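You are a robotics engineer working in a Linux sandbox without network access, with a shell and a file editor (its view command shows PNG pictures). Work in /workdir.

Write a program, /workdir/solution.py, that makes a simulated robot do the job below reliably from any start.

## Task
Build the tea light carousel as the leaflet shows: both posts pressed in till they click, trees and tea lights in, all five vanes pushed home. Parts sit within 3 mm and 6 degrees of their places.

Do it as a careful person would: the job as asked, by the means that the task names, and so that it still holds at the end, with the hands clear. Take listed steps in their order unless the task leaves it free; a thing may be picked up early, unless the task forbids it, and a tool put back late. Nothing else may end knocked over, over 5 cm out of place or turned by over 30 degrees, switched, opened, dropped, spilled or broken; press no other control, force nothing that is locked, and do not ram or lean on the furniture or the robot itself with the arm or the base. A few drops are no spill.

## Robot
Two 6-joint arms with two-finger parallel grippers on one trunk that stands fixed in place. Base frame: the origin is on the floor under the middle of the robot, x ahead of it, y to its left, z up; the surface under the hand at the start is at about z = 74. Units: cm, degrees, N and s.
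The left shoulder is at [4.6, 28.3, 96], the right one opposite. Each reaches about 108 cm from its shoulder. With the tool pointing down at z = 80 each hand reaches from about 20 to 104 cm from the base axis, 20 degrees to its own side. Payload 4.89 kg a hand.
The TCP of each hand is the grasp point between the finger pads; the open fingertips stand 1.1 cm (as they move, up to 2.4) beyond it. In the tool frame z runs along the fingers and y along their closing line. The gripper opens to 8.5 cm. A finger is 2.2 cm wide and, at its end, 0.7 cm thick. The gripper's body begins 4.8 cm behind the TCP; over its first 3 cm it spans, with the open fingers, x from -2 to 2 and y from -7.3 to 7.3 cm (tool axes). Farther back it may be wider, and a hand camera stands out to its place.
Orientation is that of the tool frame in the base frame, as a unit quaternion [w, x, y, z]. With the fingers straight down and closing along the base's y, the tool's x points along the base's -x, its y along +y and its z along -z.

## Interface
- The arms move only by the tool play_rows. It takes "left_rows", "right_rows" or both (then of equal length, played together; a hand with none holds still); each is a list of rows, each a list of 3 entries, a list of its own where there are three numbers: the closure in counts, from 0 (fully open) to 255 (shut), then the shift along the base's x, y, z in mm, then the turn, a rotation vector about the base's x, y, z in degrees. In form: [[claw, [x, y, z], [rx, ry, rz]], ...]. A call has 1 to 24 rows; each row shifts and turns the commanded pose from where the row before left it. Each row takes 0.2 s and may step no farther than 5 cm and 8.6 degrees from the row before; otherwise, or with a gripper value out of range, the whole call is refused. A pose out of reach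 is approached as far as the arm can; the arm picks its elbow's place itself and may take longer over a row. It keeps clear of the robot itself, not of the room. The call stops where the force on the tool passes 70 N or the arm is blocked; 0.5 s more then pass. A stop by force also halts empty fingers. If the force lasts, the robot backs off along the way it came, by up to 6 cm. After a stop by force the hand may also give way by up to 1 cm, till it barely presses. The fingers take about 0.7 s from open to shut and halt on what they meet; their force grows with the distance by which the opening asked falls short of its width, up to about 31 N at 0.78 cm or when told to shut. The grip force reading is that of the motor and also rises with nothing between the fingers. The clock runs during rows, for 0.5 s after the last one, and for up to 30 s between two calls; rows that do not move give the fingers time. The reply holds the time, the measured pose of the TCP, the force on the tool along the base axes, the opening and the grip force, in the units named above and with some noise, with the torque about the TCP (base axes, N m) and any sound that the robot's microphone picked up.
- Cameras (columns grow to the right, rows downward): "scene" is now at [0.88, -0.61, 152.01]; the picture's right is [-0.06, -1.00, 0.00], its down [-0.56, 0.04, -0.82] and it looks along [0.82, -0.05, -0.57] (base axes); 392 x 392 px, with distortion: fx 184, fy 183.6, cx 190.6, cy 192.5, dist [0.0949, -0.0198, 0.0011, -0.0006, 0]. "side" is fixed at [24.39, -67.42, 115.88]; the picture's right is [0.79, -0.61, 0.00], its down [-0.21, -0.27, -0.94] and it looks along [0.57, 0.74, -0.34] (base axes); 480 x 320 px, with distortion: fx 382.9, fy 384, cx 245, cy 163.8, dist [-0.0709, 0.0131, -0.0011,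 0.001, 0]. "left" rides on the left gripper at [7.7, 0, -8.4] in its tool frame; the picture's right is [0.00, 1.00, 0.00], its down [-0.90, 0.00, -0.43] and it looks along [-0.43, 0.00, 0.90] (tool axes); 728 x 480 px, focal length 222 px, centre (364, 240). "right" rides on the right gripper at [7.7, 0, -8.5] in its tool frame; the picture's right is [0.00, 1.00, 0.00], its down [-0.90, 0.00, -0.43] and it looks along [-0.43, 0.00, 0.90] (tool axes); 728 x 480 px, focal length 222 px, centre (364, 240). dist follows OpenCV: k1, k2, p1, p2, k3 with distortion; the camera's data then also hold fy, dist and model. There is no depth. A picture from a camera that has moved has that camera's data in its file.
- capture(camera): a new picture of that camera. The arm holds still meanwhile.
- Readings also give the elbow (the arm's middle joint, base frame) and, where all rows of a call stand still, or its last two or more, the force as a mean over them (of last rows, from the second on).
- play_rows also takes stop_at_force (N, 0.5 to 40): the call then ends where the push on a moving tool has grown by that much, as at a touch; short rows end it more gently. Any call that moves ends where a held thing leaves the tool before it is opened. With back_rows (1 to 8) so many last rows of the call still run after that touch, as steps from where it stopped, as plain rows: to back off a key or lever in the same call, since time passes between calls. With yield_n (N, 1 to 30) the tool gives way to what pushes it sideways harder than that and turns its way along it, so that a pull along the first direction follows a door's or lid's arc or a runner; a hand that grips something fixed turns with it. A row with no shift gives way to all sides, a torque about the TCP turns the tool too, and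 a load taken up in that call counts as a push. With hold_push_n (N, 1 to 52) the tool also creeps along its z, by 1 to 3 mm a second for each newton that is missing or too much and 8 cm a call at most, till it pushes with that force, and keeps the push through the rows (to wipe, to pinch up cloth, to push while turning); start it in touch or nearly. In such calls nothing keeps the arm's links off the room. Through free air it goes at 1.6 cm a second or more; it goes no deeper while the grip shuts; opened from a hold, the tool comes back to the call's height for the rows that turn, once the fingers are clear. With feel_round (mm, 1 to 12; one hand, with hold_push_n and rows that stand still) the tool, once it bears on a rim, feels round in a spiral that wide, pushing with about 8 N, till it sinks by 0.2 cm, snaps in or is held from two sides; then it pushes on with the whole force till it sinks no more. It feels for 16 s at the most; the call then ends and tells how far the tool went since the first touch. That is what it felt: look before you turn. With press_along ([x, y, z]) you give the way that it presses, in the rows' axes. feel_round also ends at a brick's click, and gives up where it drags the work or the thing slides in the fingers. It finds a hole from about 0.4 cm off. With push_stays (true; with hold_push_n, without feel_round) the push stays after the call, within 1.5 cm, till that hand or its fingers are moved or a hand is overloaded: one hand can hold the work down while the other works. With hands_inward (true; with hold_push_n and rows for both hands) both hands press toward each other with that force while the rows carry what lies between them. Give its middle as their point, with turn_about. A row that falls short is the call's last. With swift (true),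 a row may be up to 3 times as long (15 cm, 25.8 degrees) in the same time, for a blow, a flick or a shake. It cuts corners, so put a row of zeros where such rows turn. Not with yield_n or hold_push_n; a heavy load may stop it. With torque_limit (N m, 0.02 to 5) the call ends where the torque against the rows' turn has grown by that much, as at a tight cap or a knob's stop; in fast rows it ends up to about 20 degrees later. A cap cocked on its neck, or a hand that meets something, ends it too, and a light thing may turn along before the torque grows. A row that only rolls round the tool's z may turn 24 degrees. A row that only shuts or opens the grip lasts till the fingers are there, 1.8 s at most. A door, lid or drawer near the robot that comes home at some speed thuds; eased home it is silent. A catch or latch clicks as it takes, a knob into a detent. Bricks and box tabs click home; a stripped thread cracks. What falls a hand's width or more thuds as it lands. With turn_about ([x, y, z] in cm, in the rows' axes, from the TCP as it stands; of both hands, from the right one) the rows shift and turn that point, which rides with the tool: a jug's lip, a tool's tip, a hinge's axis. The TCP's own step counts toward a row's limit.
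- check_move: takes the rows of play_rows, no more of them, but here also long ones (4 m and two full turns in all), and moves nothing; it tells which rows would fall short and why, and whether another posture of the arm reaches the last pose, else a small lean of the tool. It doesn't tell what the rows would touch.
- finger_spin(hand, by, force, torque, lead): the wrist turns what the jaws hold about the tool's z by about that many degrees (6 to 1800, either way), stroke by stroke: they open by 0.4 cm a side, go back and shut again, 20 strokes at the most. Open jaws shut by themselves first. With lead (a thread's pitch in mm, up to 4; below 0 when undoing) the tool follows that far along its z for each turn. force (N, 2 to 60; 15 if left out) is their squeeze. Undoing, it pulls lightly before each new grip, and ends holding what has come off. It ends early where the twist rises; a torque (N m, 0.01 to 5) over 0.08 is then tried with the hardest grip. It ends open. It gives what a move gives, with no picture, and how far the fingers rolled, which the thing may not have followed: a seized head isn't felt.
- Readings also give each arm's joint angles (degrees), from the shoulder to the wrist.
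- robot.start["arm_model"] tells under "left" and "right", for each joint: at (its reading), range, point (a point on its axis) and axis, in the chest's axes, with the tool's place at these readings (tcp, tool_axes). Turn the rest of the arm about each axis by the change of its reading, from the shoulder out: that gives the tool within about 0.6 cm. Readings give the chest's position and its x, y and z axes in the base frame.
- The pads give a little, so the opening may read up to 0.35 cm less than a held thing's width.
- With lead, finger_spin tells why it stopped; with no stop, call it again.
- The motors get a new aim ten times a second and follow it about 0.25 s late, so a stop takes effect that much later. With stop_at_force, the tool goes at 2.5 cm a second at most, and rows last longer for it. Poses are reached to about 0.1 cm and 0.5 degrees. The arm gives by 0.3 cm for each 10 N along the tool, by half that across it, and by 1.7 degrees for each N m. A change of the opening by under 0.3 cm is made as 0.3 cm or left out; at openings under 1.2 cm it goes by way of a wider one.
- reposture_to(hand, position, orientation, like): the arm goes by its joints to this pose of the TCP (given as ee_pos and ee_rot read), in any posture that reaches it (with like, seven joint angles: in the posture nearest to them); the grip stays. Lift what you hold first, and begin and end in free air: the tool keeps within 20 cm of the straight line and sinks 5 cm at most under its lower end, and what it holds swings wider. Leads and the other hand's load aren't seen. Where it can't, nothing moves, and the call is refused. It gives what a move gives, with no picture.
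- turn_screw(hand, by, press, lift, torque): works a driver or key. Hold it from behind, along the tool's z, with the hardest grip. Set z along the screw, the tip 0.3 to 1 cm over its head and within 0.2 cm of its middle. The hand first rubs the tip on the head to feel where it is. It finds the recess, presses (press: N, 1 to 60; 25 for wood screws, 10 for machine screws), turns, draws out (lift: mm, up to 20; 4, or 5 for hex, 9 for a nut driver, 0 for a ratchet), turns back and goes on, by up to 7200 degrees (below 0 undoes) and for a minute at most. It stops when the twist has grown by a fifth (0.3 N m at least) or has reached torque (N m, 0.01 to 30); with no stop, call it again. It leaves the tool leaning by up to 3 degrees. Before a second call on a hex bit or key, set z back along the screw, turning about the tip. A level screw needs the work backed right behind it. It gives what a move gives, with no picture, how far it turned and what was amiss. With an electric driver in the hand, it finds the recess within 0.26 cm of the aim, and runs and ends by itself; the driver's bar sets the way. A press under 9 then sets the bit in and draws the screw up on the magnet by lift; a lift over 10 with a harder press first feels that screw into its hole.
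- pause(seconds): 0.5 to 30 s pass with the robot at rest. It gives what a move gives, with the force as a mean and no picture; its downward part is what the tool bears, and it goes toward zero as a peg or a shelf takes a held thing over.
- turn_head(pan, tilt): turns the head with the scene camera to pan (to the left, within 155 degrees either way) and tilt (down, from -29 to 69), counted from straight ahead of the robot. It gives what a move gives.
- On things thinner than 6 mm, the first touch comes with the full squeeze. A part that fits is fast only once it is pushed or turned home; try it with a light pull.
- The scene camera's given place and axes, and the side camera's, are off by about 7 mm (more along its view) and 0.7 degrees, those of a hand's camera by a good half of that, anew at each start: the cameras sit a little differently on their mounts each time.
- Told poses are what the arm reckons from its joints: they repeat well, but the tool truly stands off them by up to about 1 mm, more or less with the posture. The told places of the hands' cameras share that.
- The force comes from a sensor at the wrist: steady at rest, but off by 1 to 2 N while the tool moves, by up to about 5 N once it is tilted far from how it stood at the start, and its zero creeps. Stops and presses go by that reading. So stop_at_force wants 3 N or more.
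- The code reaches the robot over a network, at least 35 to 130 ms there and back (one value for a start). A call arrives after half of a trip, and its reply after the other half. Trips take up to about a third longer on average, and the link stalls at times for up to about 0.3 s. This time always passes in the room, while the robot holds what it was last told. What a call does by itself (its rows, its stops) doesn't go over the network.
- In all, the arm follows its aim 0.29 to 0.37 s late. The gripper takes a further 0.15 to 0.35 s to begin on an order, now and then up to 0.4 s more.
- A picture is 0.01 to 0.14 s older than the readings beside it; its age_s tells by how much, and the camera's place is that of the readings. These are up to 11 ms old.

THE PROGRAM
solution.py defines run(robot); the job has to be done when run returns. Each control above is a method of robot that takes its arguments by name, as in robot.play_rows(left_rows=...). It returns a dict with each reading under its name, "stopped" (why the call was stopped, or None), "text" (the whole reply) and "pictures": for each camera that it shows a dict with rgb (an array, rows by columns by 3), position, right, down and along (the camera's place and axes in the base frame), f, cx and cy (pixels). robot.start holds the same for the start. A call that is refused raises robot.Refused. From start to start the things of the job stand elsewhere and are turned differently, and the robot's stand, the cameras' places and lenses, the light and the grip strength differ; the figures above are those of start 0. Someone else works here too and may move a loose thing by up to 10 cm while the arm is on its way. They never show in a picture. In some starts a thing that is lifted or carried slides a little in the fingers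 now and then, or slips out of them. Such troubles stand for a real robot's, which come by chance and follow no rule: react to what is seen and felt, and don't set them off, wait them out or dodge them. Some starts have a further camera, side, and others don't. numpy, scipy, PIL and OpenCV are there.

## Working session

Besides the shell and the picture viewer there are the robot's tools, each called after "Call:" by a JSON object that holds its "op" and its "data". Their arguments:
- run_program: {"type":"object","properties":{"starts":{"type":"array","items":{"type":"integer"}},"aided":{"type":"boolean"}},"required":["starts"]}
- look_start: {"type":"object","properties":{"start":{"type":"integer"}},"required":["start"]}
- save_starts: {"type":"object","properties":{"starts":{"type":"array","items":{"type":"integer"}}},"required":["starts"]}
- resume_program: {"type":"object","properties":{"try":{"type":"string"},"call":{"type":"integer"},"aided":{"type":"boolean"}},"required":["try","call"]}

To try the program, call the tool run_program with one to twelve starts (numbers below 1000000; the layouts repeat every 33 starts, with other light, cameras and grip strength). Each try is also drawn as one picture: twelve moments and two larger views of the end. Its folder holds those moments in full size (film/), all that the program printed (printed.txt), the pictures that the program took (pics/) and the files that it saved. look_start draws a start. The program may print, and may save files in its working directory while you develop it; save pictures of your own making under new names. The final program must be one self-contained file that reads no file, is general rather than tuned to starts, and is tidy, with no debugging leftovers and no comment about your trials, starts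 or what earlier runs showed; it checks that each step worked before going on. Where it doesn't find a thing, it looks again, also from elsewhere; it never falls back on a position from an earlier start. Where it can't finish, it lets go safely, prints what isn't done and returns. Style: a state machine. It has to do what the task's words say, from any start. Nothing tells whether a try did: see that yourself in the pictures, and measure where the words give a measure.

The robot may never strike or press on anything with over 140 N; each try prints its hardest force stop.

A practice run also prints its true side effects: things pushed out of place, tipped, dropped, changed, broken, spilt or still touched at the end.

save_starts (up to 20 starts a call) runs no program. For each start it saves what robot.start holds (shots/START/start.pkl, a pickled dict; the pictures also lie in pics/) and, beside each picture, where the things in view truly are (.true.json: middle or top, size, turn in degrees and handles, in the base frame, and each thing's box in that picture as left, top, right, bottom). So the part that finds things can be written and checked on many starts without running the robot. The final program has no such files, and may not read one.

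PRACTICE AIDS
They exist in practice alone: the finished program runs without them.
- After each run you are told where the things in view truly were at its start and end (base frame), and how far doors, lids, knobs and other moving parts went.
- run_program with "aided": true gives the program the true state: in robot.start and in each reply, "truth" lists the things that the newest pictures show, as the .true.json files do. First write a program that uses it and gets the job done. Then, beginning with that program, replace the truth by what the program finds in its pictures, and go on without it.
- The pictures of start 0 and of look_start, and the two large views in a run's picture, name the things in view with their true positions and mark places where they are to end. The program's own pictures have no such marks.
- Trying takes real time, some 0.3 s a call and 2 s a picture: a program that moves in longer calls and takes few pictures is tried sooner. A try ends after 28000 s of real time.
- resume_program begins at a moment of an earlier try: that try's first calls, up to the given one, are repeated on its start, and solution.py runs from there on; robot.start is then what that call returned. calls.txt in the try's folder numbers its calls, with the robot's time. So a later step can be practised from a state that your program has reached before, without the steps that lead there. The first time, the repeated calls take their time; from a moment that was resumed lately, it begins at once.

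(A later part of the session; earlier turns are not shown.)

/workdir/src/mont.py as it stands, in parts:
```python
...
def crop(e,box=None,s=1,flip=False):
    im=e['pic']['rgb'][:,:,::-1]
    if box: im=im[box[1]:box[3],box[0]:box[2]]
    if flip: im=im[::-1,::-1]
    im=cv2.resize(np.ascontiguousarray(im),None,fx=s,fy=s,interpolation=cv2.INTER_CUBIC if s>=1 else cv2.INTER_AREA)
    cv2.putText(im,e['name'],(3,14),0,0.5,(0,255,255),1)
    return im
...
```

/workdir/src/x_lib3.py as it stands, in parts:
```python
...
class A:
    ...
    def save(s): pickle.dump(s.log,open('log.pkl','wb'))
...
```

Call:
{"op": "run_program", "data": {"starts": [0,23,22,99,1,5], "aided": true}}

```text
start 0: the program ran to its end; ended at 4330 s after 2191 calls; force stops 0; side effects: carousel vane is still touched; picture: runs/036_start0/film.png
truly, at the start (base frame, cm): carousel turntable middle [73.7, 25.9, 76.5], turned 100.0 degrees; wooden tree middle [78.0, 34.0, 77.5], turned 178.0 degrees; beeswax tea light middle [68.4, -19.0, 75.7], turned -90.0 degrees; wooden tree middle [82.0, 16.9, 77.5], turned 5.0 degrees; beeswax tea light middle [75.2, -38.1, 75.4], turned 61.0 degrees; carousel bridge middle [64.9, -6.7, 75.4], turned -107.0 degrees; carousel spindle middle [90.4, 26.0, 82.4], turned -90.0 degrees; carousel hub middle [79.6, -14.5, 75.9], turned -176.0 degrees; carousel vane middle [89.7, -17.5, 75.7], turned 0.0 degrees; carousel vane middle [89.7, -24.5, 75.7], turned 0.0 degrees; carousel vane middle [89.7, -31.5, 75.7], turned 0.0 degrees; carousel vane middle [78.7, -24.5, 75.7], turned 0.0 degrees; carousel vane middle [78.7, -31.5, 75.7], turned 0.0 degrees; carousel post middle [90.4, 33.0, 81.7], turned -90.0 degrees; carousel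 post middle [90.4, 19.0, 81.7], turned -90.0 degrees; carousel project board middle [80.4, 0.0, 75.1], turned -90.0 degrees
truly, at the end (base frame, cm): carousel turntable middle [83.9, 0.1, 78.6], turned 89.0 degrees; wooden tree middle [83.9, -2.8, 80.5], turned 142.0 degrees; beeswax tea light middle [90.8, 0.1, 77.7], turned -80.0 degrees; wooden tree middle [84.0, 2.9, 80.5], turned -12.0 degrees; beeswax tea light middle [77.0, 0.0, 77.7], turned 102.0 degrees; carousel bridge middle [84.0, 0.2, 88.4], turned -90.0 degrees; carousel spindle middle [84.0, 0.2, 86.2], turned 129.0 degrees; carousel hub middle [84.1, 0.4, 93.4], turned -130.0 degrees; carousel vane middle [102.4, 11.6, 74.1], turned 100.0 degrees; carousel vane middle [79.1, 2.5, 93.1], turned 156.0 degrees; carousel vane middle [89.5, 7.9, 76.9], turned 79.0 degrees; carousel vane middle [70.9, -3.2, 76.7], turned 42.0 degrees; carousel vane middle [80.6, -3.7, 93.3], turned -131.0 degrees; carousel post middle [83.9, -7.1, 82.4], turned -114.0 degrees; carousel post middle [83.9, 7.3, 82.4], turned -99.0 degrees; carousel base middle [83.9, 0.1, 76.4], turned -90.0 degrees
miss tree; miss bridge; miss bridge; miss bridge; miss bridge; miss bridge; miss vane; miss vane; miss vane; miss vane; PUSH_HOME: the vane was not felt
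AIM: the hub is not where it was
AIM: the hub is not where it was
miss vane; too long
calls 2191 sim 4330 real 7013

start 23: the program ran to its end; ended at 1621 s after 796 calls; force stops 0; side effects: none; picture: runs/036_start23/film.png
truly, at the start (base frame, cm): carousel turntable middle [79.4, 29.0, 76.8], turned -90.0 degrees; wooden tree middle [86.3, 52.1, 74.9], turned 162.0 degrees; beeswax tea light middle [69.4, -3.1, 75.7], turned 45.0 degrees; wooden tree middle [87.0, 28.1, 77.5], turned 103.0 degrees; beeswax tea light middle [91.7, -27.5, 75.5], turned -1.0 degrees; carousel bridge middle [72.9, 10.0, 75.4], turned -90.0 degrees; carousel spindle middle [95.4, 36.0, 82.4], turned -90.0 degrees; carousel hub middle [79.3, -6.1, 75.9], turned -84.0 degrees; carousel vane middle [94.7, -7.5, 75.7], turned 0.0 degrees; carousel vane middle [94.7, -14.5, 75.7], turned 0.0 degrees; carousel vane middle [94.7, -21.5, 75.7], turned 0.0 degrees; carousel vane middle [83.7, -14.5, 75.7], turned 0.0 degrees; carousel vane middle [83.7, -21.5, 75.7], turned 0.0 degrees; carousel post middle [95.4, 43.0, 81.7], turned -90.0 degrees; carousel post middle [95.4, 29.0, 81.7], turned -90.0 degrees; carousel project board middle [85.4, 10.0, 75.1], turned -90.0 degrees
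truly, at the end (base frame, cm): carousel turntable middle [88.9, 10.1, 78.6], turned -86.0 degrees; wooden tree middle [88.7, 12.9, 80.5], turned 55.0 degrees; beeswax tea light middle [95.8, 10.1, 77.7], turned 61.0 degrees; wooden tree middle [89.1, 7.2, 80.5], turned 87.0 degrees; beeswax tea light middle [82.0, 10.1, 77.7], turned 52.0 degrees; carousel bridge middle [88.9, 10.0, 88.4], turned -90.0 degrees; carousel spindle middle [88.8, 9.9, 86.2], turned 156.0 degrees; carousel hub middle [88.8, 9.8, 93.4], turned 48.0 degrees; carousel vane middle [93.7, 7.5, 93.2], turned -26.0 degrees; carousel vane middle [88.1, 4.4, 93.1], turned -98.0 degrees; carousel vane middle [83.2, 8.8, 93.1], turned -171.0 degrees; carousel vane middle [86.2, 14.5, 93.3], turned 118.0 degrees; carousel vane middle [92.5, 13.7, 93.3], turned 46.0 degrees; carousel post middle [88.9, 2.8, 82.4], turned -117.0 degrees; carousel post middle [88.9, 17.2, 82.4], turned -104.0 degrees
miss bridge; miss spindle; miss hub; miss hub; miss hub; miss hub; miss hub; miss hub; miss hub; miss hub; INSERT: the hub does not go in
miss vane; miss vane; miss vane; miss vane; miss vane; miss vane; miss vane; the carousel is built
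calls 796 sim 1621 real 2501

start 22: the program ran to its end; ended at 839 s after 397 calls; force stops 0; side effects: none; picture: runs/036_start22/film.png
truly, at the start (base frame, cm): carousel turntable middle [74.4, 19.0, 76.8], turned -90.0 degrees; wooden tree middle [78.3, 34.4, 77.5], turned 141.0 degrees; beeswax tea light middle [67.0, -10.8, 75.7], turned -158.0 degrees; wooden tree middle [75.5, 26.6, 77.5], turned -134.0 degrees; beeswax tea light middle [67.1, -22.4, 75.7], turned -40.0 degrees; carousel bridge middle [63.2, 15.1, 75.4], turned -80.0 degrees; carousel spindle middle [90.4, 26.0, 82.4], turned -90.0 degrees; carousel hub middle [100.4, -34.4, 75.0], turned -15.0 degrees; carousel vane middle [89.7, -17.5, 75.7], turned 0.0 degrees; carousel vane middle [89.7, -24.5, 75.7], turned 0.0 degrees; carousel vane middle [89.7, -31.5, 75.7], turned 0.0 degrees; carousel vane middle [78.7, -24.5, 75.7], turned 0.0 degrees; carousel vane middle [78.7, -31.5, 75.7], turned 0.0 degrees; carousel post middle [90.4, 33.0, 81.7], turned -90.0 degrees; carousel post middle [90.4, 19.0, 81.7], turned -90.0 degrees; carousel base middle [83.9, 0.0, 76.4], turned -90.0 degrees
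truly, at the end (base frame, cm): carousel turntable middle [83.9, 0.0, 78.6], turned -88.0 degrees; wooden tree middle [84.0, -2.9, 80.5], turned 109.0 degrees; beeswax tea light middle [90.8, 0.1, 77.7], turned -138.0 degrees; wooden tree middle [83.8, 2.9, 80.5], turned -151.0 degrees; beeswax tea light middle [77.0, -0.1, 77.7], turned -35.0 degrees; carousel bridge middle [84.0, -0.1, 88.4], turned -90.0 degrees; carousel spindle middle [79.4, 1.7, 79.2], turned -113.0 degrees; carousel hub middle [100.4, -34.4, 75.0], turned -15.0 degrees; carousel vane middle [89.7, -17.5, 75.7], turned 0.0 degrees; carousel vane middle [89.7, -24.5, 75.7], turned 0.0 degrees; carousel vane middle [89.7, -31.5, 75.7], turned 0.0 degrees; carousel vane middle [78.7, -24.5, 75.7], turned 0.0 degrees; carousel vane middle [78.7, -31.5, 75.7], turned 0.0 degrees; carousel post middle [83.9, 7.2, 82.4], turned -107.0 degrees; carousel post middle [83.9, -7.2, 82.4], turned -107.0 degrees
FIND: the light is not where it was
miss spindle; miss spindle; miss spindle; miss spindle; miss spindle; miss spindle; miss spindle; miss spindle; INSERT: the spindle does not go in
not fitted: spindle, hub, vane, vane, vane, vane, vane
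calls 397 sim 839 real 1046

start 99: the program ran to its end; ended at 1780 s after 866 calls; force stops 0; side effects: none; picture: runs/036_start99/film.png
truly, at the start (base frame, cm): carousel turntable middle [73.7, 25.9, 76.5], turned 100.0 degrees; wooden tree middle [78.0, 34.0, 77.5], turned 178.0 degrees; beeswax tea light middle [68.4, -19.0, 75.7], turned -90.0 degrees; wooden tree middle [82.0, 16.9, 77.5], turned 5.0 degrees; beeswax tea light middle [75.2, -38.1, 75.4], turned 61.0 degrees; carousel bridge middle [64.9, -6.7, 75.4], turned -107.0 degrees; carousel spindle middle [90.4, 26.0, 82.4], turned -90.0 degrees; carousel hub middle [79.6, -14.5, 75.9], turned -176.0 degrees; carousel vane middle [89.7, -17.5, 75.7], turned 0.0 degrees; carousel vane middle [89.7, -24.5, 75.7], turned 0.0 degrees; carousel vane middle [89.7, -31.5, 75.7], turned 0.0 degrees; carousel vane middle [78.7, -24.5, 75.7], turned 0.0 degrees; carousel vane middle [78.7, -31.5, 75.7], turned 0.0 degrees; carousel post middle [90.4, 33.0, 81.7], turned -90.0 degrees; carousel post middle [90.4, 19.0, 81.7], turned -90.0 degrees
truly, at the end (base frame, cm): carousel turntable middle [83.8, 0.1, 78.6], turned 93.0 degrees; wooden tree middle [84.0, -2.8, 80.5], turned 145.0 degrees; beeswax tea light middle [90.7, -0.1, 77.7], turned -79.0 degrees; wooden tree middle [83.7, 2.9, 80.5], turned -4.0 degrees; beeswax tea light middle [76.8, 0.0, 77.7], turned 101.0 degrees; carousel bridge middle [83.8, 0.0, 88.4], turned -90.0 degrees; carousel spindle middle [83.8, -0.1, 86.2], turned -138.0 degrees; carousel hub middle [83.7, -0.2, 93.4], turned -20.0 degrees; carousel vane middle [78.3, -1.7, 93.1], turned -166.0 degrees; carousel vane middle [88.7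, -2.1, 93.2], turned -21.0 degrees; carousel vane middle [80.7, 4.3, 93.3], turned 123.0 degrees; carousel vane middle [87.2, 4.3, 93.3], turned 52.0 degrees; carousel vane middle [83.4, -5.6, 93.1], turned -93.0 degrees; carousel post middle [83.9, 7.2, 82.4], turned -109.0 degrees; carousel post middle [83.8, -7.2, 82.4], turned -103.0 degrees; carousel base middle [83.8, 0.0, 76.4], turned -90.0 degrees
miss turntable; miss tree; miss spindle; miss vane; CHOOSE: there is no way to fit a tree
CHOOSE: there is no way to fit a tree
CHOOSE: there is no way to fit a tree
CHOOSE: there is no way to fit a tree
CHOOSE: there is no way to fit a tree
CHOOSE: there is no way to fit a tree
too long
calls 866 sim 1780 real 2499

start 1: the program ran to its end; ended at 1312 s after 619 calls; force stops 0; side effects: none; picture: runs/036_start1/film.png
truly, at the start (base frame, cm): carousel turntable middle [72.8, 26.1, 76.5], turned -74.0 degrees; wooden tree middle [85.5, 43.5, 74.9], turned -39.0 degrees; beeswax tea light middle [71.4, -18.5, 75.7], turned -16.0 degrees; wooden tree middle [81.5, 17.4, 77.5], turned 31.0 degrees; beeswax tea light middle [74.2, -37.7, 75.5], turned -87.0 degrees; carousel bridge middle [62.6, 6.8, 75.2], turned -84.0 degrees; carousel spindle middle [90.4, 26.0, 82.4], turned -90.0 degrees; carousel hub middle [80.7, -15.9, 75.9], turned -1.0 degrees; carousel vane middle [89.7, -17.5, 75.7], turned 0.0 degrees; carousel vane middle [89.7, -24.5, 75.7], turned 0.0 degrees; carousel vane middle [89.7, -31.5, 75.7], turned 0.0 degrees; carousel vane middle [78.7, -24.5, 75.7], turned 0.0 degrees; carousel vane middle [78.7, -31.5, 75.7], turned 0.0 degrees; carousel post middle [90.4, 33.0, 81.7], turned -90.0 degrees; carousel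 post middle [90.4, 19.0, 81.7], turned -90.0 degrees
truly, at the end (base frame, cm): carousel turntable middle [83.9, 0.0, 78.6], turned -96.0 degrees; wooden tree middle [83.6, -2.9, 80.5], turned 96.0 degrees; beeswax tea light middle [90.8, 0.0, 77.7], turned 2.0 degrees; wooden tree middle [84.2, 2.9, 80.5], turned 17.0 degrees; beeswax tea light middle [77.1, 0.0, 77.7], turned -34.0 degrees; carousel bridge middle [83.9, 0.0, 88.4], turned -90.0 degrees; carousel spindle middle [90.4, 25.2, 82.4], turned -90.0 degrees; carousel hub middle [80.7, -15.9, 75.9], turned -1.0 degrees; carousel vane middle [89.7, -17.5, 75.7], turned 0.0 degrees; carousel vane middle [89.7, -24.5, 75.7], turned 0.0 degrees; carousel vane middle [89.7, -31.5, 75.7], turned 0.0 degrees; carousel vane middle [78.7, -24.5, 75.7], turned 0.0 degrees; carousel vane middle [78.7, -31.5, 75.7], turned 0.0 degrees; carousel post middle [83.9, 7.2, 82.4], turned -105.0 degrees; carousel post middle [83.9, -7.2, 82.4], turned -114.0 degrees; carousel project board middle [80.4, 0.0, 75.1], turned -90.0 degrees
miss tree; miss tree; miss tree; CHECK: the tree is not in its place
miss tree; miss tree; miss tree; CHECK: the tree is not in its place
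CHOOSE: there is no way to fit a spindle
PICK: the fingers did not close on the spindle as they should
PICK: stopped in row 2 (left hand): the held thing left the tool; the commanded pose is now the measured one
FIND: the spindle is not where it was
FIND: the spindle is not where it was
too long
calls 619 sim 1312 real 1733

start 5: the program ran to its end; ended at 953 s after 484 calls; force stops 0; side effects: carousel light broken; picture: runs/036_start5/film.png
truly, at the start (base frame, cm): carousel turntable middle [79.6, 6.3, 76.5], turned 13.0 degrees; wooden tree middle [86.1, 25.3, 77.5], turned -5.0 degrees; beeswax tea light middle [71.3, -24.8, 75.7], turned -137.0 degrees; wooden tree middle [73.6, 17.7, 77.5], turned 24.0 degrees; beeswax tea light middle [80.2, -48.8, 75.2], turned -159.0 degrees; carousel bridge middle [67.0, -6.5, 75.4], turned 80.0 degrees; carousel spindle middle [90.4, 16.0, 82.4], turned -90.0 degrees; carousel hub middle [79.7, -24.5, 75.9], turned -32.0 degrees; carousel vane middle [89.7, -27.5, 75.7], turned 0.0 degrees; carousel vane middle [89.7, -34.5, 75.7], turned 0.0 degrees; carousel vane middle [89.7, -41.5, 75.7], turned 0.0 degrees; carousel vane middle [78.7, -34.5, 75.7], turned 0.0 degrees; carousel vane middle [78.7, -41.5, 75.7], turned 0.0 degrees; carousel post middle [90.4, 23.0, 81.7], turned -90.0 degrees; carousel post middle [90.4, 9.0, 81.7], turned -90.0 degrees; carousel project board middle [80.4, -10.0, 75.1], turned -90.0 degrees
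truly, at the end (base frame, cm): carousel turntable middle [83.9, -10.0, 78.6], turned 104.0 degrees; wooden tree middle [84.6, -12.8, 80.5], turned -32.0 degrees; beeswax tea light middle [77.0, -10.1, 77.7], turned -128.0 degrees; wooden tree middle [83.2, -7.2, 80.5], turned 14.0 degrees; beeswax tea light middle [90.8, -10.0, 77.7], turned -118.0 degrees; carousel bridge middle [83.9, -10.1, 88.4], turned 90.0 degrees; carousel spindle middle [83.9, -10.0, 86.2], turned -113.0 degrees; carousel hub middle [80.2, -27.5, 75.9], turned -31.0 degrees; carousel vane middle [89.7, -27.5, 75.7], turned 0.0 degrees; carousel vane middle [89.7, -34.5, 75.7], turned 0.0 degrees; carousel vane middle [89.7, -41.5, 75.7], turned 0.0 degrees; carousel vane middle [78.7, -34.5, 75.7], turned 0.0 degrees; carousel vane middle [78.7, -41.5, 75.7], turned 0.0 degrees; carousel post middle [83.9, -2.8, 82.4], turned -109.0 degrees; carousel post middle [83.9, -17.2, 82.4], turned -102.0 degrees; carousel base middle [83.9, -10.0, 76.4], turned -90.0 degrees
miss tree; FIND: the hub is not where it was
CHOOSE: there is no way to fit a light
FIND: the light is not where it was
CHOOSE: no light was found
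CHOOSE: no light was found
CHOOSE: there is no way to fit a light
too long
calls 484 sim 953 real 1205
```

```bash
cd /workdir/src; grep -n -E 'plan|!!!' ../runs/036_start5/log.txt | cut -c1-120 | sed -n 1,26p; grep -i -E 'crack|crunch|crush|heard' ../runs/036_start5/log.txt | cut -c1-150| head
```

```text
30:   plan right turntable [79.67  6.31 76.53] -> [ 83.95 -10.    77.9 ] cost 0.7 pitch 30
52:   plan left tree [86.24 25.14 77.6 ] -> [ 84.41 -12.88  77.96] cost 1.0 pitch 30
71:  !!! MISS tree
85:   plan left tree [73.67 17.68 77.45] -> [83.36 -7.2  77.98] cost 0.9 pitch 30
109:   plan right light [ 80.23 -48.9   75.47] -> [ 90.82 -10.05  76.9 ] cost 1.3 pitch 15
132:   plan right light [ 71.42 -24.84  75.93] -> [76.98 -9.94 76.88] cost 1.1 pitch 30
155:   plan right post [90.49  8.88 81.81] -> [ 83.84 -17.23  75.64] cost 0.0 pitch 45
183:   plan left post [90.54 22.82 81.72] -> [83.96 -2.75 75.77] cost 0.0 pitch 45
214:   plan right bridge [67.12 -6.49 75.44] -> [ 83.89 -10.07  87.82] cost 1.0 pitch 20
236:   plan left spindle [90.6  15.86 82.35] -> [83.86 -9.95 78.7 ] cost 0.1 pitch 55
260:   plan right hub [ 79.68 -24.44  76.  ] -> [ 83.97 -10.06  92.35] cost 0.5 pitch 30
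266:  !!! SETBACK in FIND 1
294:  !!! SETBACK in CHOOSE 2
314:   plan right light [ 92.48 -54.39  76.63] -> [67.4  -1.   74.88] cost 1.6 pitch 30
317:  !!! SETBACK in FIND 3
335:  !!! SETBACK in CHOOSE 4
336:   plan left light [ 92.48 -54.39  76.63] -> [67.4  -1.   74.88] cost 1.6 pitch 30
351:  !!! SETBACK in CHOOSE 5
352:   plan right light [ 92.48 -54.39  76.63] -> [67.4  -1.   74.88] cost 1.6 pitch 30
370:  !!! SETBACK in CHOOSE 6
    #230 r 3 [82.82, -17.42, 87.21] [-0.87, -1.05, 14.59] w 1.43  heard: snap
    #267 l 3 [83.08, -2.35, 87.18] [-3.16, -1.65, 20.17] w 1.43  heard: snap
```

```bash
cd /workdir/src; grep -n -i light ../runs/036_start5/log.txt | sed -e 's/  */ /g' -e 's/ true / T/' | cut -c1-150 | head -50; head -c 600 ../runs/036_start5/calls.txt
```

```text
22: f16 settle light v[13, 15, 19, 17] s0.90 [ 71.42 -24.84 75.93] t4.7 y-60 d[ 0.27 -0.13 -0.09] r18.7 T[ 71.3 -24.8 75.7] t0 y-137.0
23: f17 settle light v[11, 9, 13, 15] s0.82 [ 80.23 -48.9 75.47] t18.3 y-61 d[-0.12 0.22 0.25] r10.4 T[ 80.2 -48.8 75.2] t15 y-159.0
109: plan right light [ 80.23 -48.9 75.47] -> [ 90.82 -10.05 76.9 ] cost 1.3 pitch 15
113: f57 settle light v[158, 161] s0.84 [ 80.29 -48.91 75.56] t17.8 y-61 d[ 0.06 -0.01 0.09] r1.1 T[ 80.2 -48.8 75.2] t15 y-159.0
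115: f58 fit light v[163] s0.85 [ 80.32 -48.94 75.49] t18.5 y-61 d[ 0.03 -0.03 -0.07] r1.0 T[ 80.2 -48.8 75.2] t15 y-159.0
116: f59 fit light v[158, 161, 163] s0.84 [ 80.3 -48.91 75.55] t18.1 y-61 d[ 0.01 -0. -0.01] r0.5 T[ 80.2 -48.8 75.2] t15 y-159.0
117: f60 fit light v[167] s0.75 [ 80.24 -48.82 77.96] t18.9 y-61 d[-0.03 0.05 -0.06] r0.8 T[ 80.2 -48.8 77.7] t15 y-158.0
120: f61 fit light v[170] s0.76 [ 90.84 -10.1 79.38] t1.4 y-24 d[ 0.01 -0. -0.01] r1.1 T[ 90.8 -10.1 79.1] t3 y-120.0
129: f64 settle light v[177, 179] s0.81 [ 90.73 -10.04 78.09] t5.5 y-5 d[-0.05 0. 0.08] r7.4 T[ 90.8 -10. 77.7] t0 y-119.0
130: f65 fit light v[177, 179] s0.65 [ 90.82 -10. 78. ] t0.4 y-0 d[ 0.03 0.04 -0. ] r0.0 T[ 90.8 -10. 77.7] t0 y-119.0
132: plan right light [ 71.42 -24.84 75.93] -> [76.98 -9.94 76.88] cost 1.1 pitch 30
136: f67 settle light v[185, 187] s0.90 [ 71.38 -24.82 75.95] t3.6 y-57 d[-0.04 0.03 0.01] r5.0 T[ 71.3 -24.8 75.7] t0 y-137.0
138: f68 fit light v[189] s0.88 [ 71.36 -24.81 76.08] t3.0 y-57 d[-0.02 0. 0.13] r0.7 T[ 71.3 -24.8 75.7] t0 y-137.0
139: f69 fit light v[185, 187, 189] s0.88 [ 71.31 -24.83 76.06] t2.8 y-57 d[-0.06 -0.01 0.12] r0.8 T[ 71.3 -24.8 75.7] t0 y-137.0
140: f70 fit light v[193] s0.64 [ 71.22 -24.86 78.54] t1.9 y-57 d[ 0.01 -0.01 0.04] r1.1 T[ 71.3 -24.9 78.1] t0 y-137.0
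143: f71 fit light v[196] s0.80 [ 76.89 -10.08 79.29] t3.0 y-48 d[-0.03 0. -0. ] r3.0 T[ 77. -10.1 78.9] t2 y-129.0
152: f74 settle light v[203, 205] s0.81 [ 76.94 -10.02 77.92] t3.9 y5 d[-0.03 0. -0.06] r6.6 T[ 77. -10.1 77.7] t0 y-129.0
153: f75 fit light v[203, 205] s0.71 [ 76.96 -10.02 77.97] t0.5 y-0 d[-0. 0. -0.] r0.0 T[ 77. -10.1 77.7] t0 y-129.0
273: f119 settle light v[343, 345] s0.73 [ 77.04 -10.01 77.96] t3.8 y-1 d[ 0.1 -0.03 0.01] r7.6 T[ 77. -10.1 77.7] t0 y-128.0
274: f120 fit light v[343, 345] s0.70 [ 77.06 -10.02 78. ] t0.6 y0 d[ 0.09 -0.04 -0. ] r0.0 T[ 77. -10.1 77.7] t0 y-128.0
275: f121 settle light v[343, 345] s0.75 [ 90.68 -10.27 77.7 ] t17.9 y-3 d[-0.03 -0.31 -0.41] r22.4 T[ 90.8 -10. 77.7] t0 y-118.0
276: f122 fit light v[343, 345] s0.69 [90.76 -9.98 78.03] t0.6 y0 d[-0.01 -0.02 -0. ] r0.0 T[ 90.8 -10. 77.7] t0 y-118.0
278: f124 settle light v[347, 349] s0.78 [ 90.87 -10.03 77.84] t10.5 y1 d[ 0.2 -0.04 -0.23] r7.9 T[ 90.8 -10. 77.7] t0 y-118.0
279: f125 fit light v[347, 349] s0.69 [ 90.79 -10.05 77.99] t0.5 y-0 d[ 0.07 -0.07 -0. ] r0.0 T[ 90.8 -10. 77.7] t0 y-118.0
281: f127 settle light v[351, 353] s0.75 [ 90.88 -10.06 77.97] t11.5 y-8 d[ 0.19 -0.11 -0.13] r6.6 T[ 90.8 -10. 77.7] t0 y-118.0
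282: f128 fit light v[351, 353] s0.66 [ 90.81 -10. 78.02] t0.4 y-0 d[ 0.06 -0.05 0. ] r0.0 T[ 90.8 -10. 77.7] t0 y-118.0
291: f135 settle light v[365, 378, 359, 372] s0.74 [90.9 -9.92 78. ] t2.9 y-5 d[0.02 0.14 0.03] r8.9 T[ 90.8 -10. 77.7] t0 y-118.0
304: f143 settle light v[397, 390, 384, 403] s0.60 [90.28 -9.87 78.52] t20.4 y-1 d[-0.62 0.06 0.52] r21.0 T[ 90.8 -10. 77.7] t0 y-118.0
306: f145 settle light v[395, 393, 397, 399] s0.53 [ 92.12 -56.09 74.96] t7.4 y-150 d[ 0.75 -1.38 -1.89] r26.6 T[ 90.8 -10. 77.7] t0 y-118.0
307: f146 settle light v[395, 397, 393, 399] s0.42 [ 94.14 -53.68 79.67] t48.4 y-149 d[-1.23 0.63 0.42] r20.8 T[ 90.8 -10. 77.7] t0 y-118.0
308: f147 settle light v[395, 397, 393, 399] s0.47 [ 93.58 -53.88 80.34] t10.5 y-173 d[-0.2 -0.68 -0.51] r38.9 T[ 90.8 -10. 77.7] t0 y-118.0
309: f148 settle light v[395, 393, 397, 399] s0.42 [ 90.84 -55.02 80.46] t6.1 y60 d[-0.67 1.94 1.2 ] r33.7 T[ 90.8 -10. 77.7] t0 y-118.0
310: f149 settle light v[395, 397, 393, 399] s0.57 [ 92.48 -54.39 76.63] t39.9 y-152 d[-0.88 -0.09 -1.02] r22.3 T[ 90.8 -10. 77.7] t0 y-118.0
311: f150 settle light v[395, 397, 393, 399] s0.51 [ 93.33 -56.55 74.11] t13.4 y-130 d[ 0.83 -1.91 -1.14] r19.6 T[ 90.8 -10. 77.7] t0 y-118.0
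312: f151 settle light v[395, 393, 397, 399] s0.43 [ 87.22 -57.52 80.71] t20.0 y-119 d[-0.03 1.2 0.3 ] r15.0 T[ 90.8 -10. 77.7] t0 y-118.0
314: plan right light [ 92.48 -54.39 76.63] -> [67.4 -1. 74.88] cost 1.6 pitch 30
316: f152 settle light v[405, 408] s0.29 [ 92.32 -54.05 77.19] t22.6 y-148 d[-0.16 0.34 0.56] r23.8 T[ 90.8 -10. 77.7] t0 y-118.0
328: f160 settle light v[412, 410, 414, 416] s0.60 [ 91.91 -56.64 74.03] t33.1 y8 d[ 0.41 -0.24 -1.19] r22.0 T[ 90.8 -10. 77.7] t0 y-118.0
329: f161 settle light v[412, 414, 410, 416] s0.52 [100.64 -57.63 75.17] t56.1 y127 d[ 1.35 -1.87 -1.28] r34.3 T[ 90.8 -10. 77.7] t0 y-118.0
330: f162 settle light v[412, 410, 414, 416] s0.46 [ 90.69 -58.91 74.29] t24.1 y-61 d[ 0.74 -1.4 -2.13] r11.7 T[ 90.8 -10. 77.7] t0 y-118.0
331: f163 settle light v[412, 410, 414, 416] s0.41 [ 90.5 -58.88 74.63] t23.0 y60 d[ 1.75 -2.4 -3.39] r32.7 T[ 90.8 -10. 77.7] t0 y-118.0
332: f164 settle light v[420, 433, 418, 431] s0.70 [76.96 -9.88 78.12] t17.1 y-60 d[ 1.01 0.03 -1.49] r8.3 T[ 77. -10.1 77.7] t0 y-128.0
333: f165 settle light v[412, 414, 410, 416] s0.42 [ 97.69 -56.25 79.65] t16.3 y41 d[-0.14 -0.15 -0. ] r15.8 T[ 90.8 -10. 77.7] t0 y-118.0
336: plan left light [ 92.48 -54.39 76.63] -> [67.4 -1. 74.88] cost 1.6 pitch 30
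347: f173 settle light v[450, 452, 448, 454] s0.46 [103.92 -62.77 76.97] t18.1 y-113 d[ 0.23 -1.33 -2.28] r36.8 T[ 90.8 -10. 77.7] t0 y-118.0
348: f174 settle light v[450, 448, 452, 454] s0.51 [ 91.96 -56.42 74.09] t36.3 y31 d[ 0.13 -0.32 -1.17] r30.8 T[ 90.8 -10. 77.7] t0 y-118.0
349: f175 settle light v[445, 458, 456, 443] s0.74 [ 76.73 -10.02 77.01] t14.9 y-67 d[ 0.38 -0.9 -2.61] r24.2 T[ 77. -10.1 77.7] t0 y-128.0
352: plan right light [ 92.48 -54.39 76.63] -> [67.4 -1. 74.88] cost 1.6 pitch 30
363: f183 settle light v[462, 460, 464, 466] s0.52 [ 92.76 -55.89 74.87] t19.9 y-149 d[ 1.4 -1.19 -1.98] r11.3 T[ 90.8 -10. 77.7] t0 y-118.0
364: f184 settle light v[462, 464, 460, 466] s0.44 [ 93.12 -53.61 80.6 ] t10.3 y150 d[ 0.16 -0.32 0.15] r37.5 T[ 90.8 -10. 77.7] t0 y-118.0
1 2.7 s play_rows
2 5.0 s play_rows
3 7.0 s play_rows
4 7.1 s capture
5 9.2 s play_rows
6 11.3 s play_rows
7 11.3 s capture
8 13.9 s play_rows
9 13.9 s capture
10 16.0 s play_rows
11 16.1 s capture
12 18.0 s play_rows
13 18.0 s capture
14 20.1 s play_rows
15 20.2 s capture
16 22.3 s play_rows
17 22.4 s capture
18 24.5 s play_rows
19 24.5 s capture
20 28.5 s play_rows
21 32.2 s play_rows
22 32.2 s capture
23 34.4 s play_rows
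24 34.4 s capture
25 36.3 s play_rows
26 36.4 s capture
27 38.5 s play_rows
28 38.5 s capture
29 40.7 s play_rows
30 40.7 s capture
31 42.6 s play_rows
32 42.7 s capture
33
```

```bash
cd /workdir/runs; for s in 5 0 23 22 99 1; do echo "start $s:" $(awk '/plan .* light/{f=1} /plan .* post/{f=0} f' 036_start$s/log.txt | grep -o -E 'w [0-9.]+' | uniq | tr '\n' ' ') "| post" $(awk '/plan .* post/{f=1} /plan .* bridge/{f=0} f' 036_start$s/log.txt | grep -o -E 'w [0-9.]+' | uniq | head -3| tr '\n' ' '); done; sed -n 109,153p 036_start5/log.txt | grep -v '^   f' | cut -c1-150; ls 036_start5/pics | head -5
```

```text
start 5: w 3.4 w 8 w 3.51 w 7 | post w 1.43 w 12 w 1.43
start 0: w 3.68 w 7 w 3.68 w 8 | post w 1.45 w 11 w 1.45
start 23: w 3.7 w 7 w 3.63 w 7 | post w 1.45 w 12 w 1.45
start 22: w 3.76 w 8 w 3.76 w 8 | post w 1.44 w 13 w 1.44
start 99: w 3.67 w 7 w 3.63 w 7 | post w 1.44 w 12 w 1.44
start 1: w 3.67 w 7 w 3.74 w 7 | post w 1.4 w 13 w 1.4
   plan right light [ 80.23 -48.9   75.47] -> [ 90.82 -10.05  76.9 ] cost 1.3 pitch 15
#152 AIM sim345 real516
#156 FIND sim353 real525
#161 PICK sim362 real534
#167 TRANSPORT sim373 real547
#168 ALIGN sim377 real553
   target [ 90.6  -10.02  80.5 ] way [-0.   -0.01  1.  ]
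#170 INSERT sim379 real556
    #171 r 5 [90.6, -10.03, 80.79] [-0.15, 0.14, -0.37] w 3.4  
    #172 r 9 [90.65, -10.0, 80.16] [-0.3, 0.2, 0.2] w 3.4 stopped in row 8 (right hand): the force on the tool changed 
#172 RELEASE sim383 real562
#175 CHECK sim387 real566
#179 CHOOSE sim393 real573
   plan right light [ 71.42 -24.84  75.93] -> [76.98 -9.94 76.88] cost 1.1 pitch 30
#179 AIM sim393 real574
#183 FIND sim400 real581
#187 PICK sim410 real592
#193 TRANSPORT sim420 real607
#194 ALIGN sim423 real610
   target [ 76.26 -10.02  80.36] way [-0.   -0.01  1.  ]
#196 INSERT sim425 real614
    #197 r 5 [76.24, -10.09, 80.66] [0.18, -0.17, -0.84] w 3.51  
    #198 r 9 [76.24, -10.11, 80.18] [-0.1, -0.6, 0.2] w 3.51 stopped in row 7 (right hand): the force on the tool changed 
#198 RELEASE sim429 real620
#201 CHECK sim433 real625
000_left.json
000_left.png
000_right.json
000_right.png
000_scene.json
```

```bash
cd /workdir; python3 - <<'E'
from PIL import Image
ns=(163,167,170,177,189,193,196,203)
o=Image.new('RGB',(1440,640))
for i,n in enumerate(ns):
    im=Image.open('runs/036_start5/v%d.png'%n).crop((244,120,484,333)).resize((360,320),Image.LANCZOS); o.paste(im,(360*(i%4),320*(i//4)))
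o.save('v/o.png')
E
```

```text
(no output)
```

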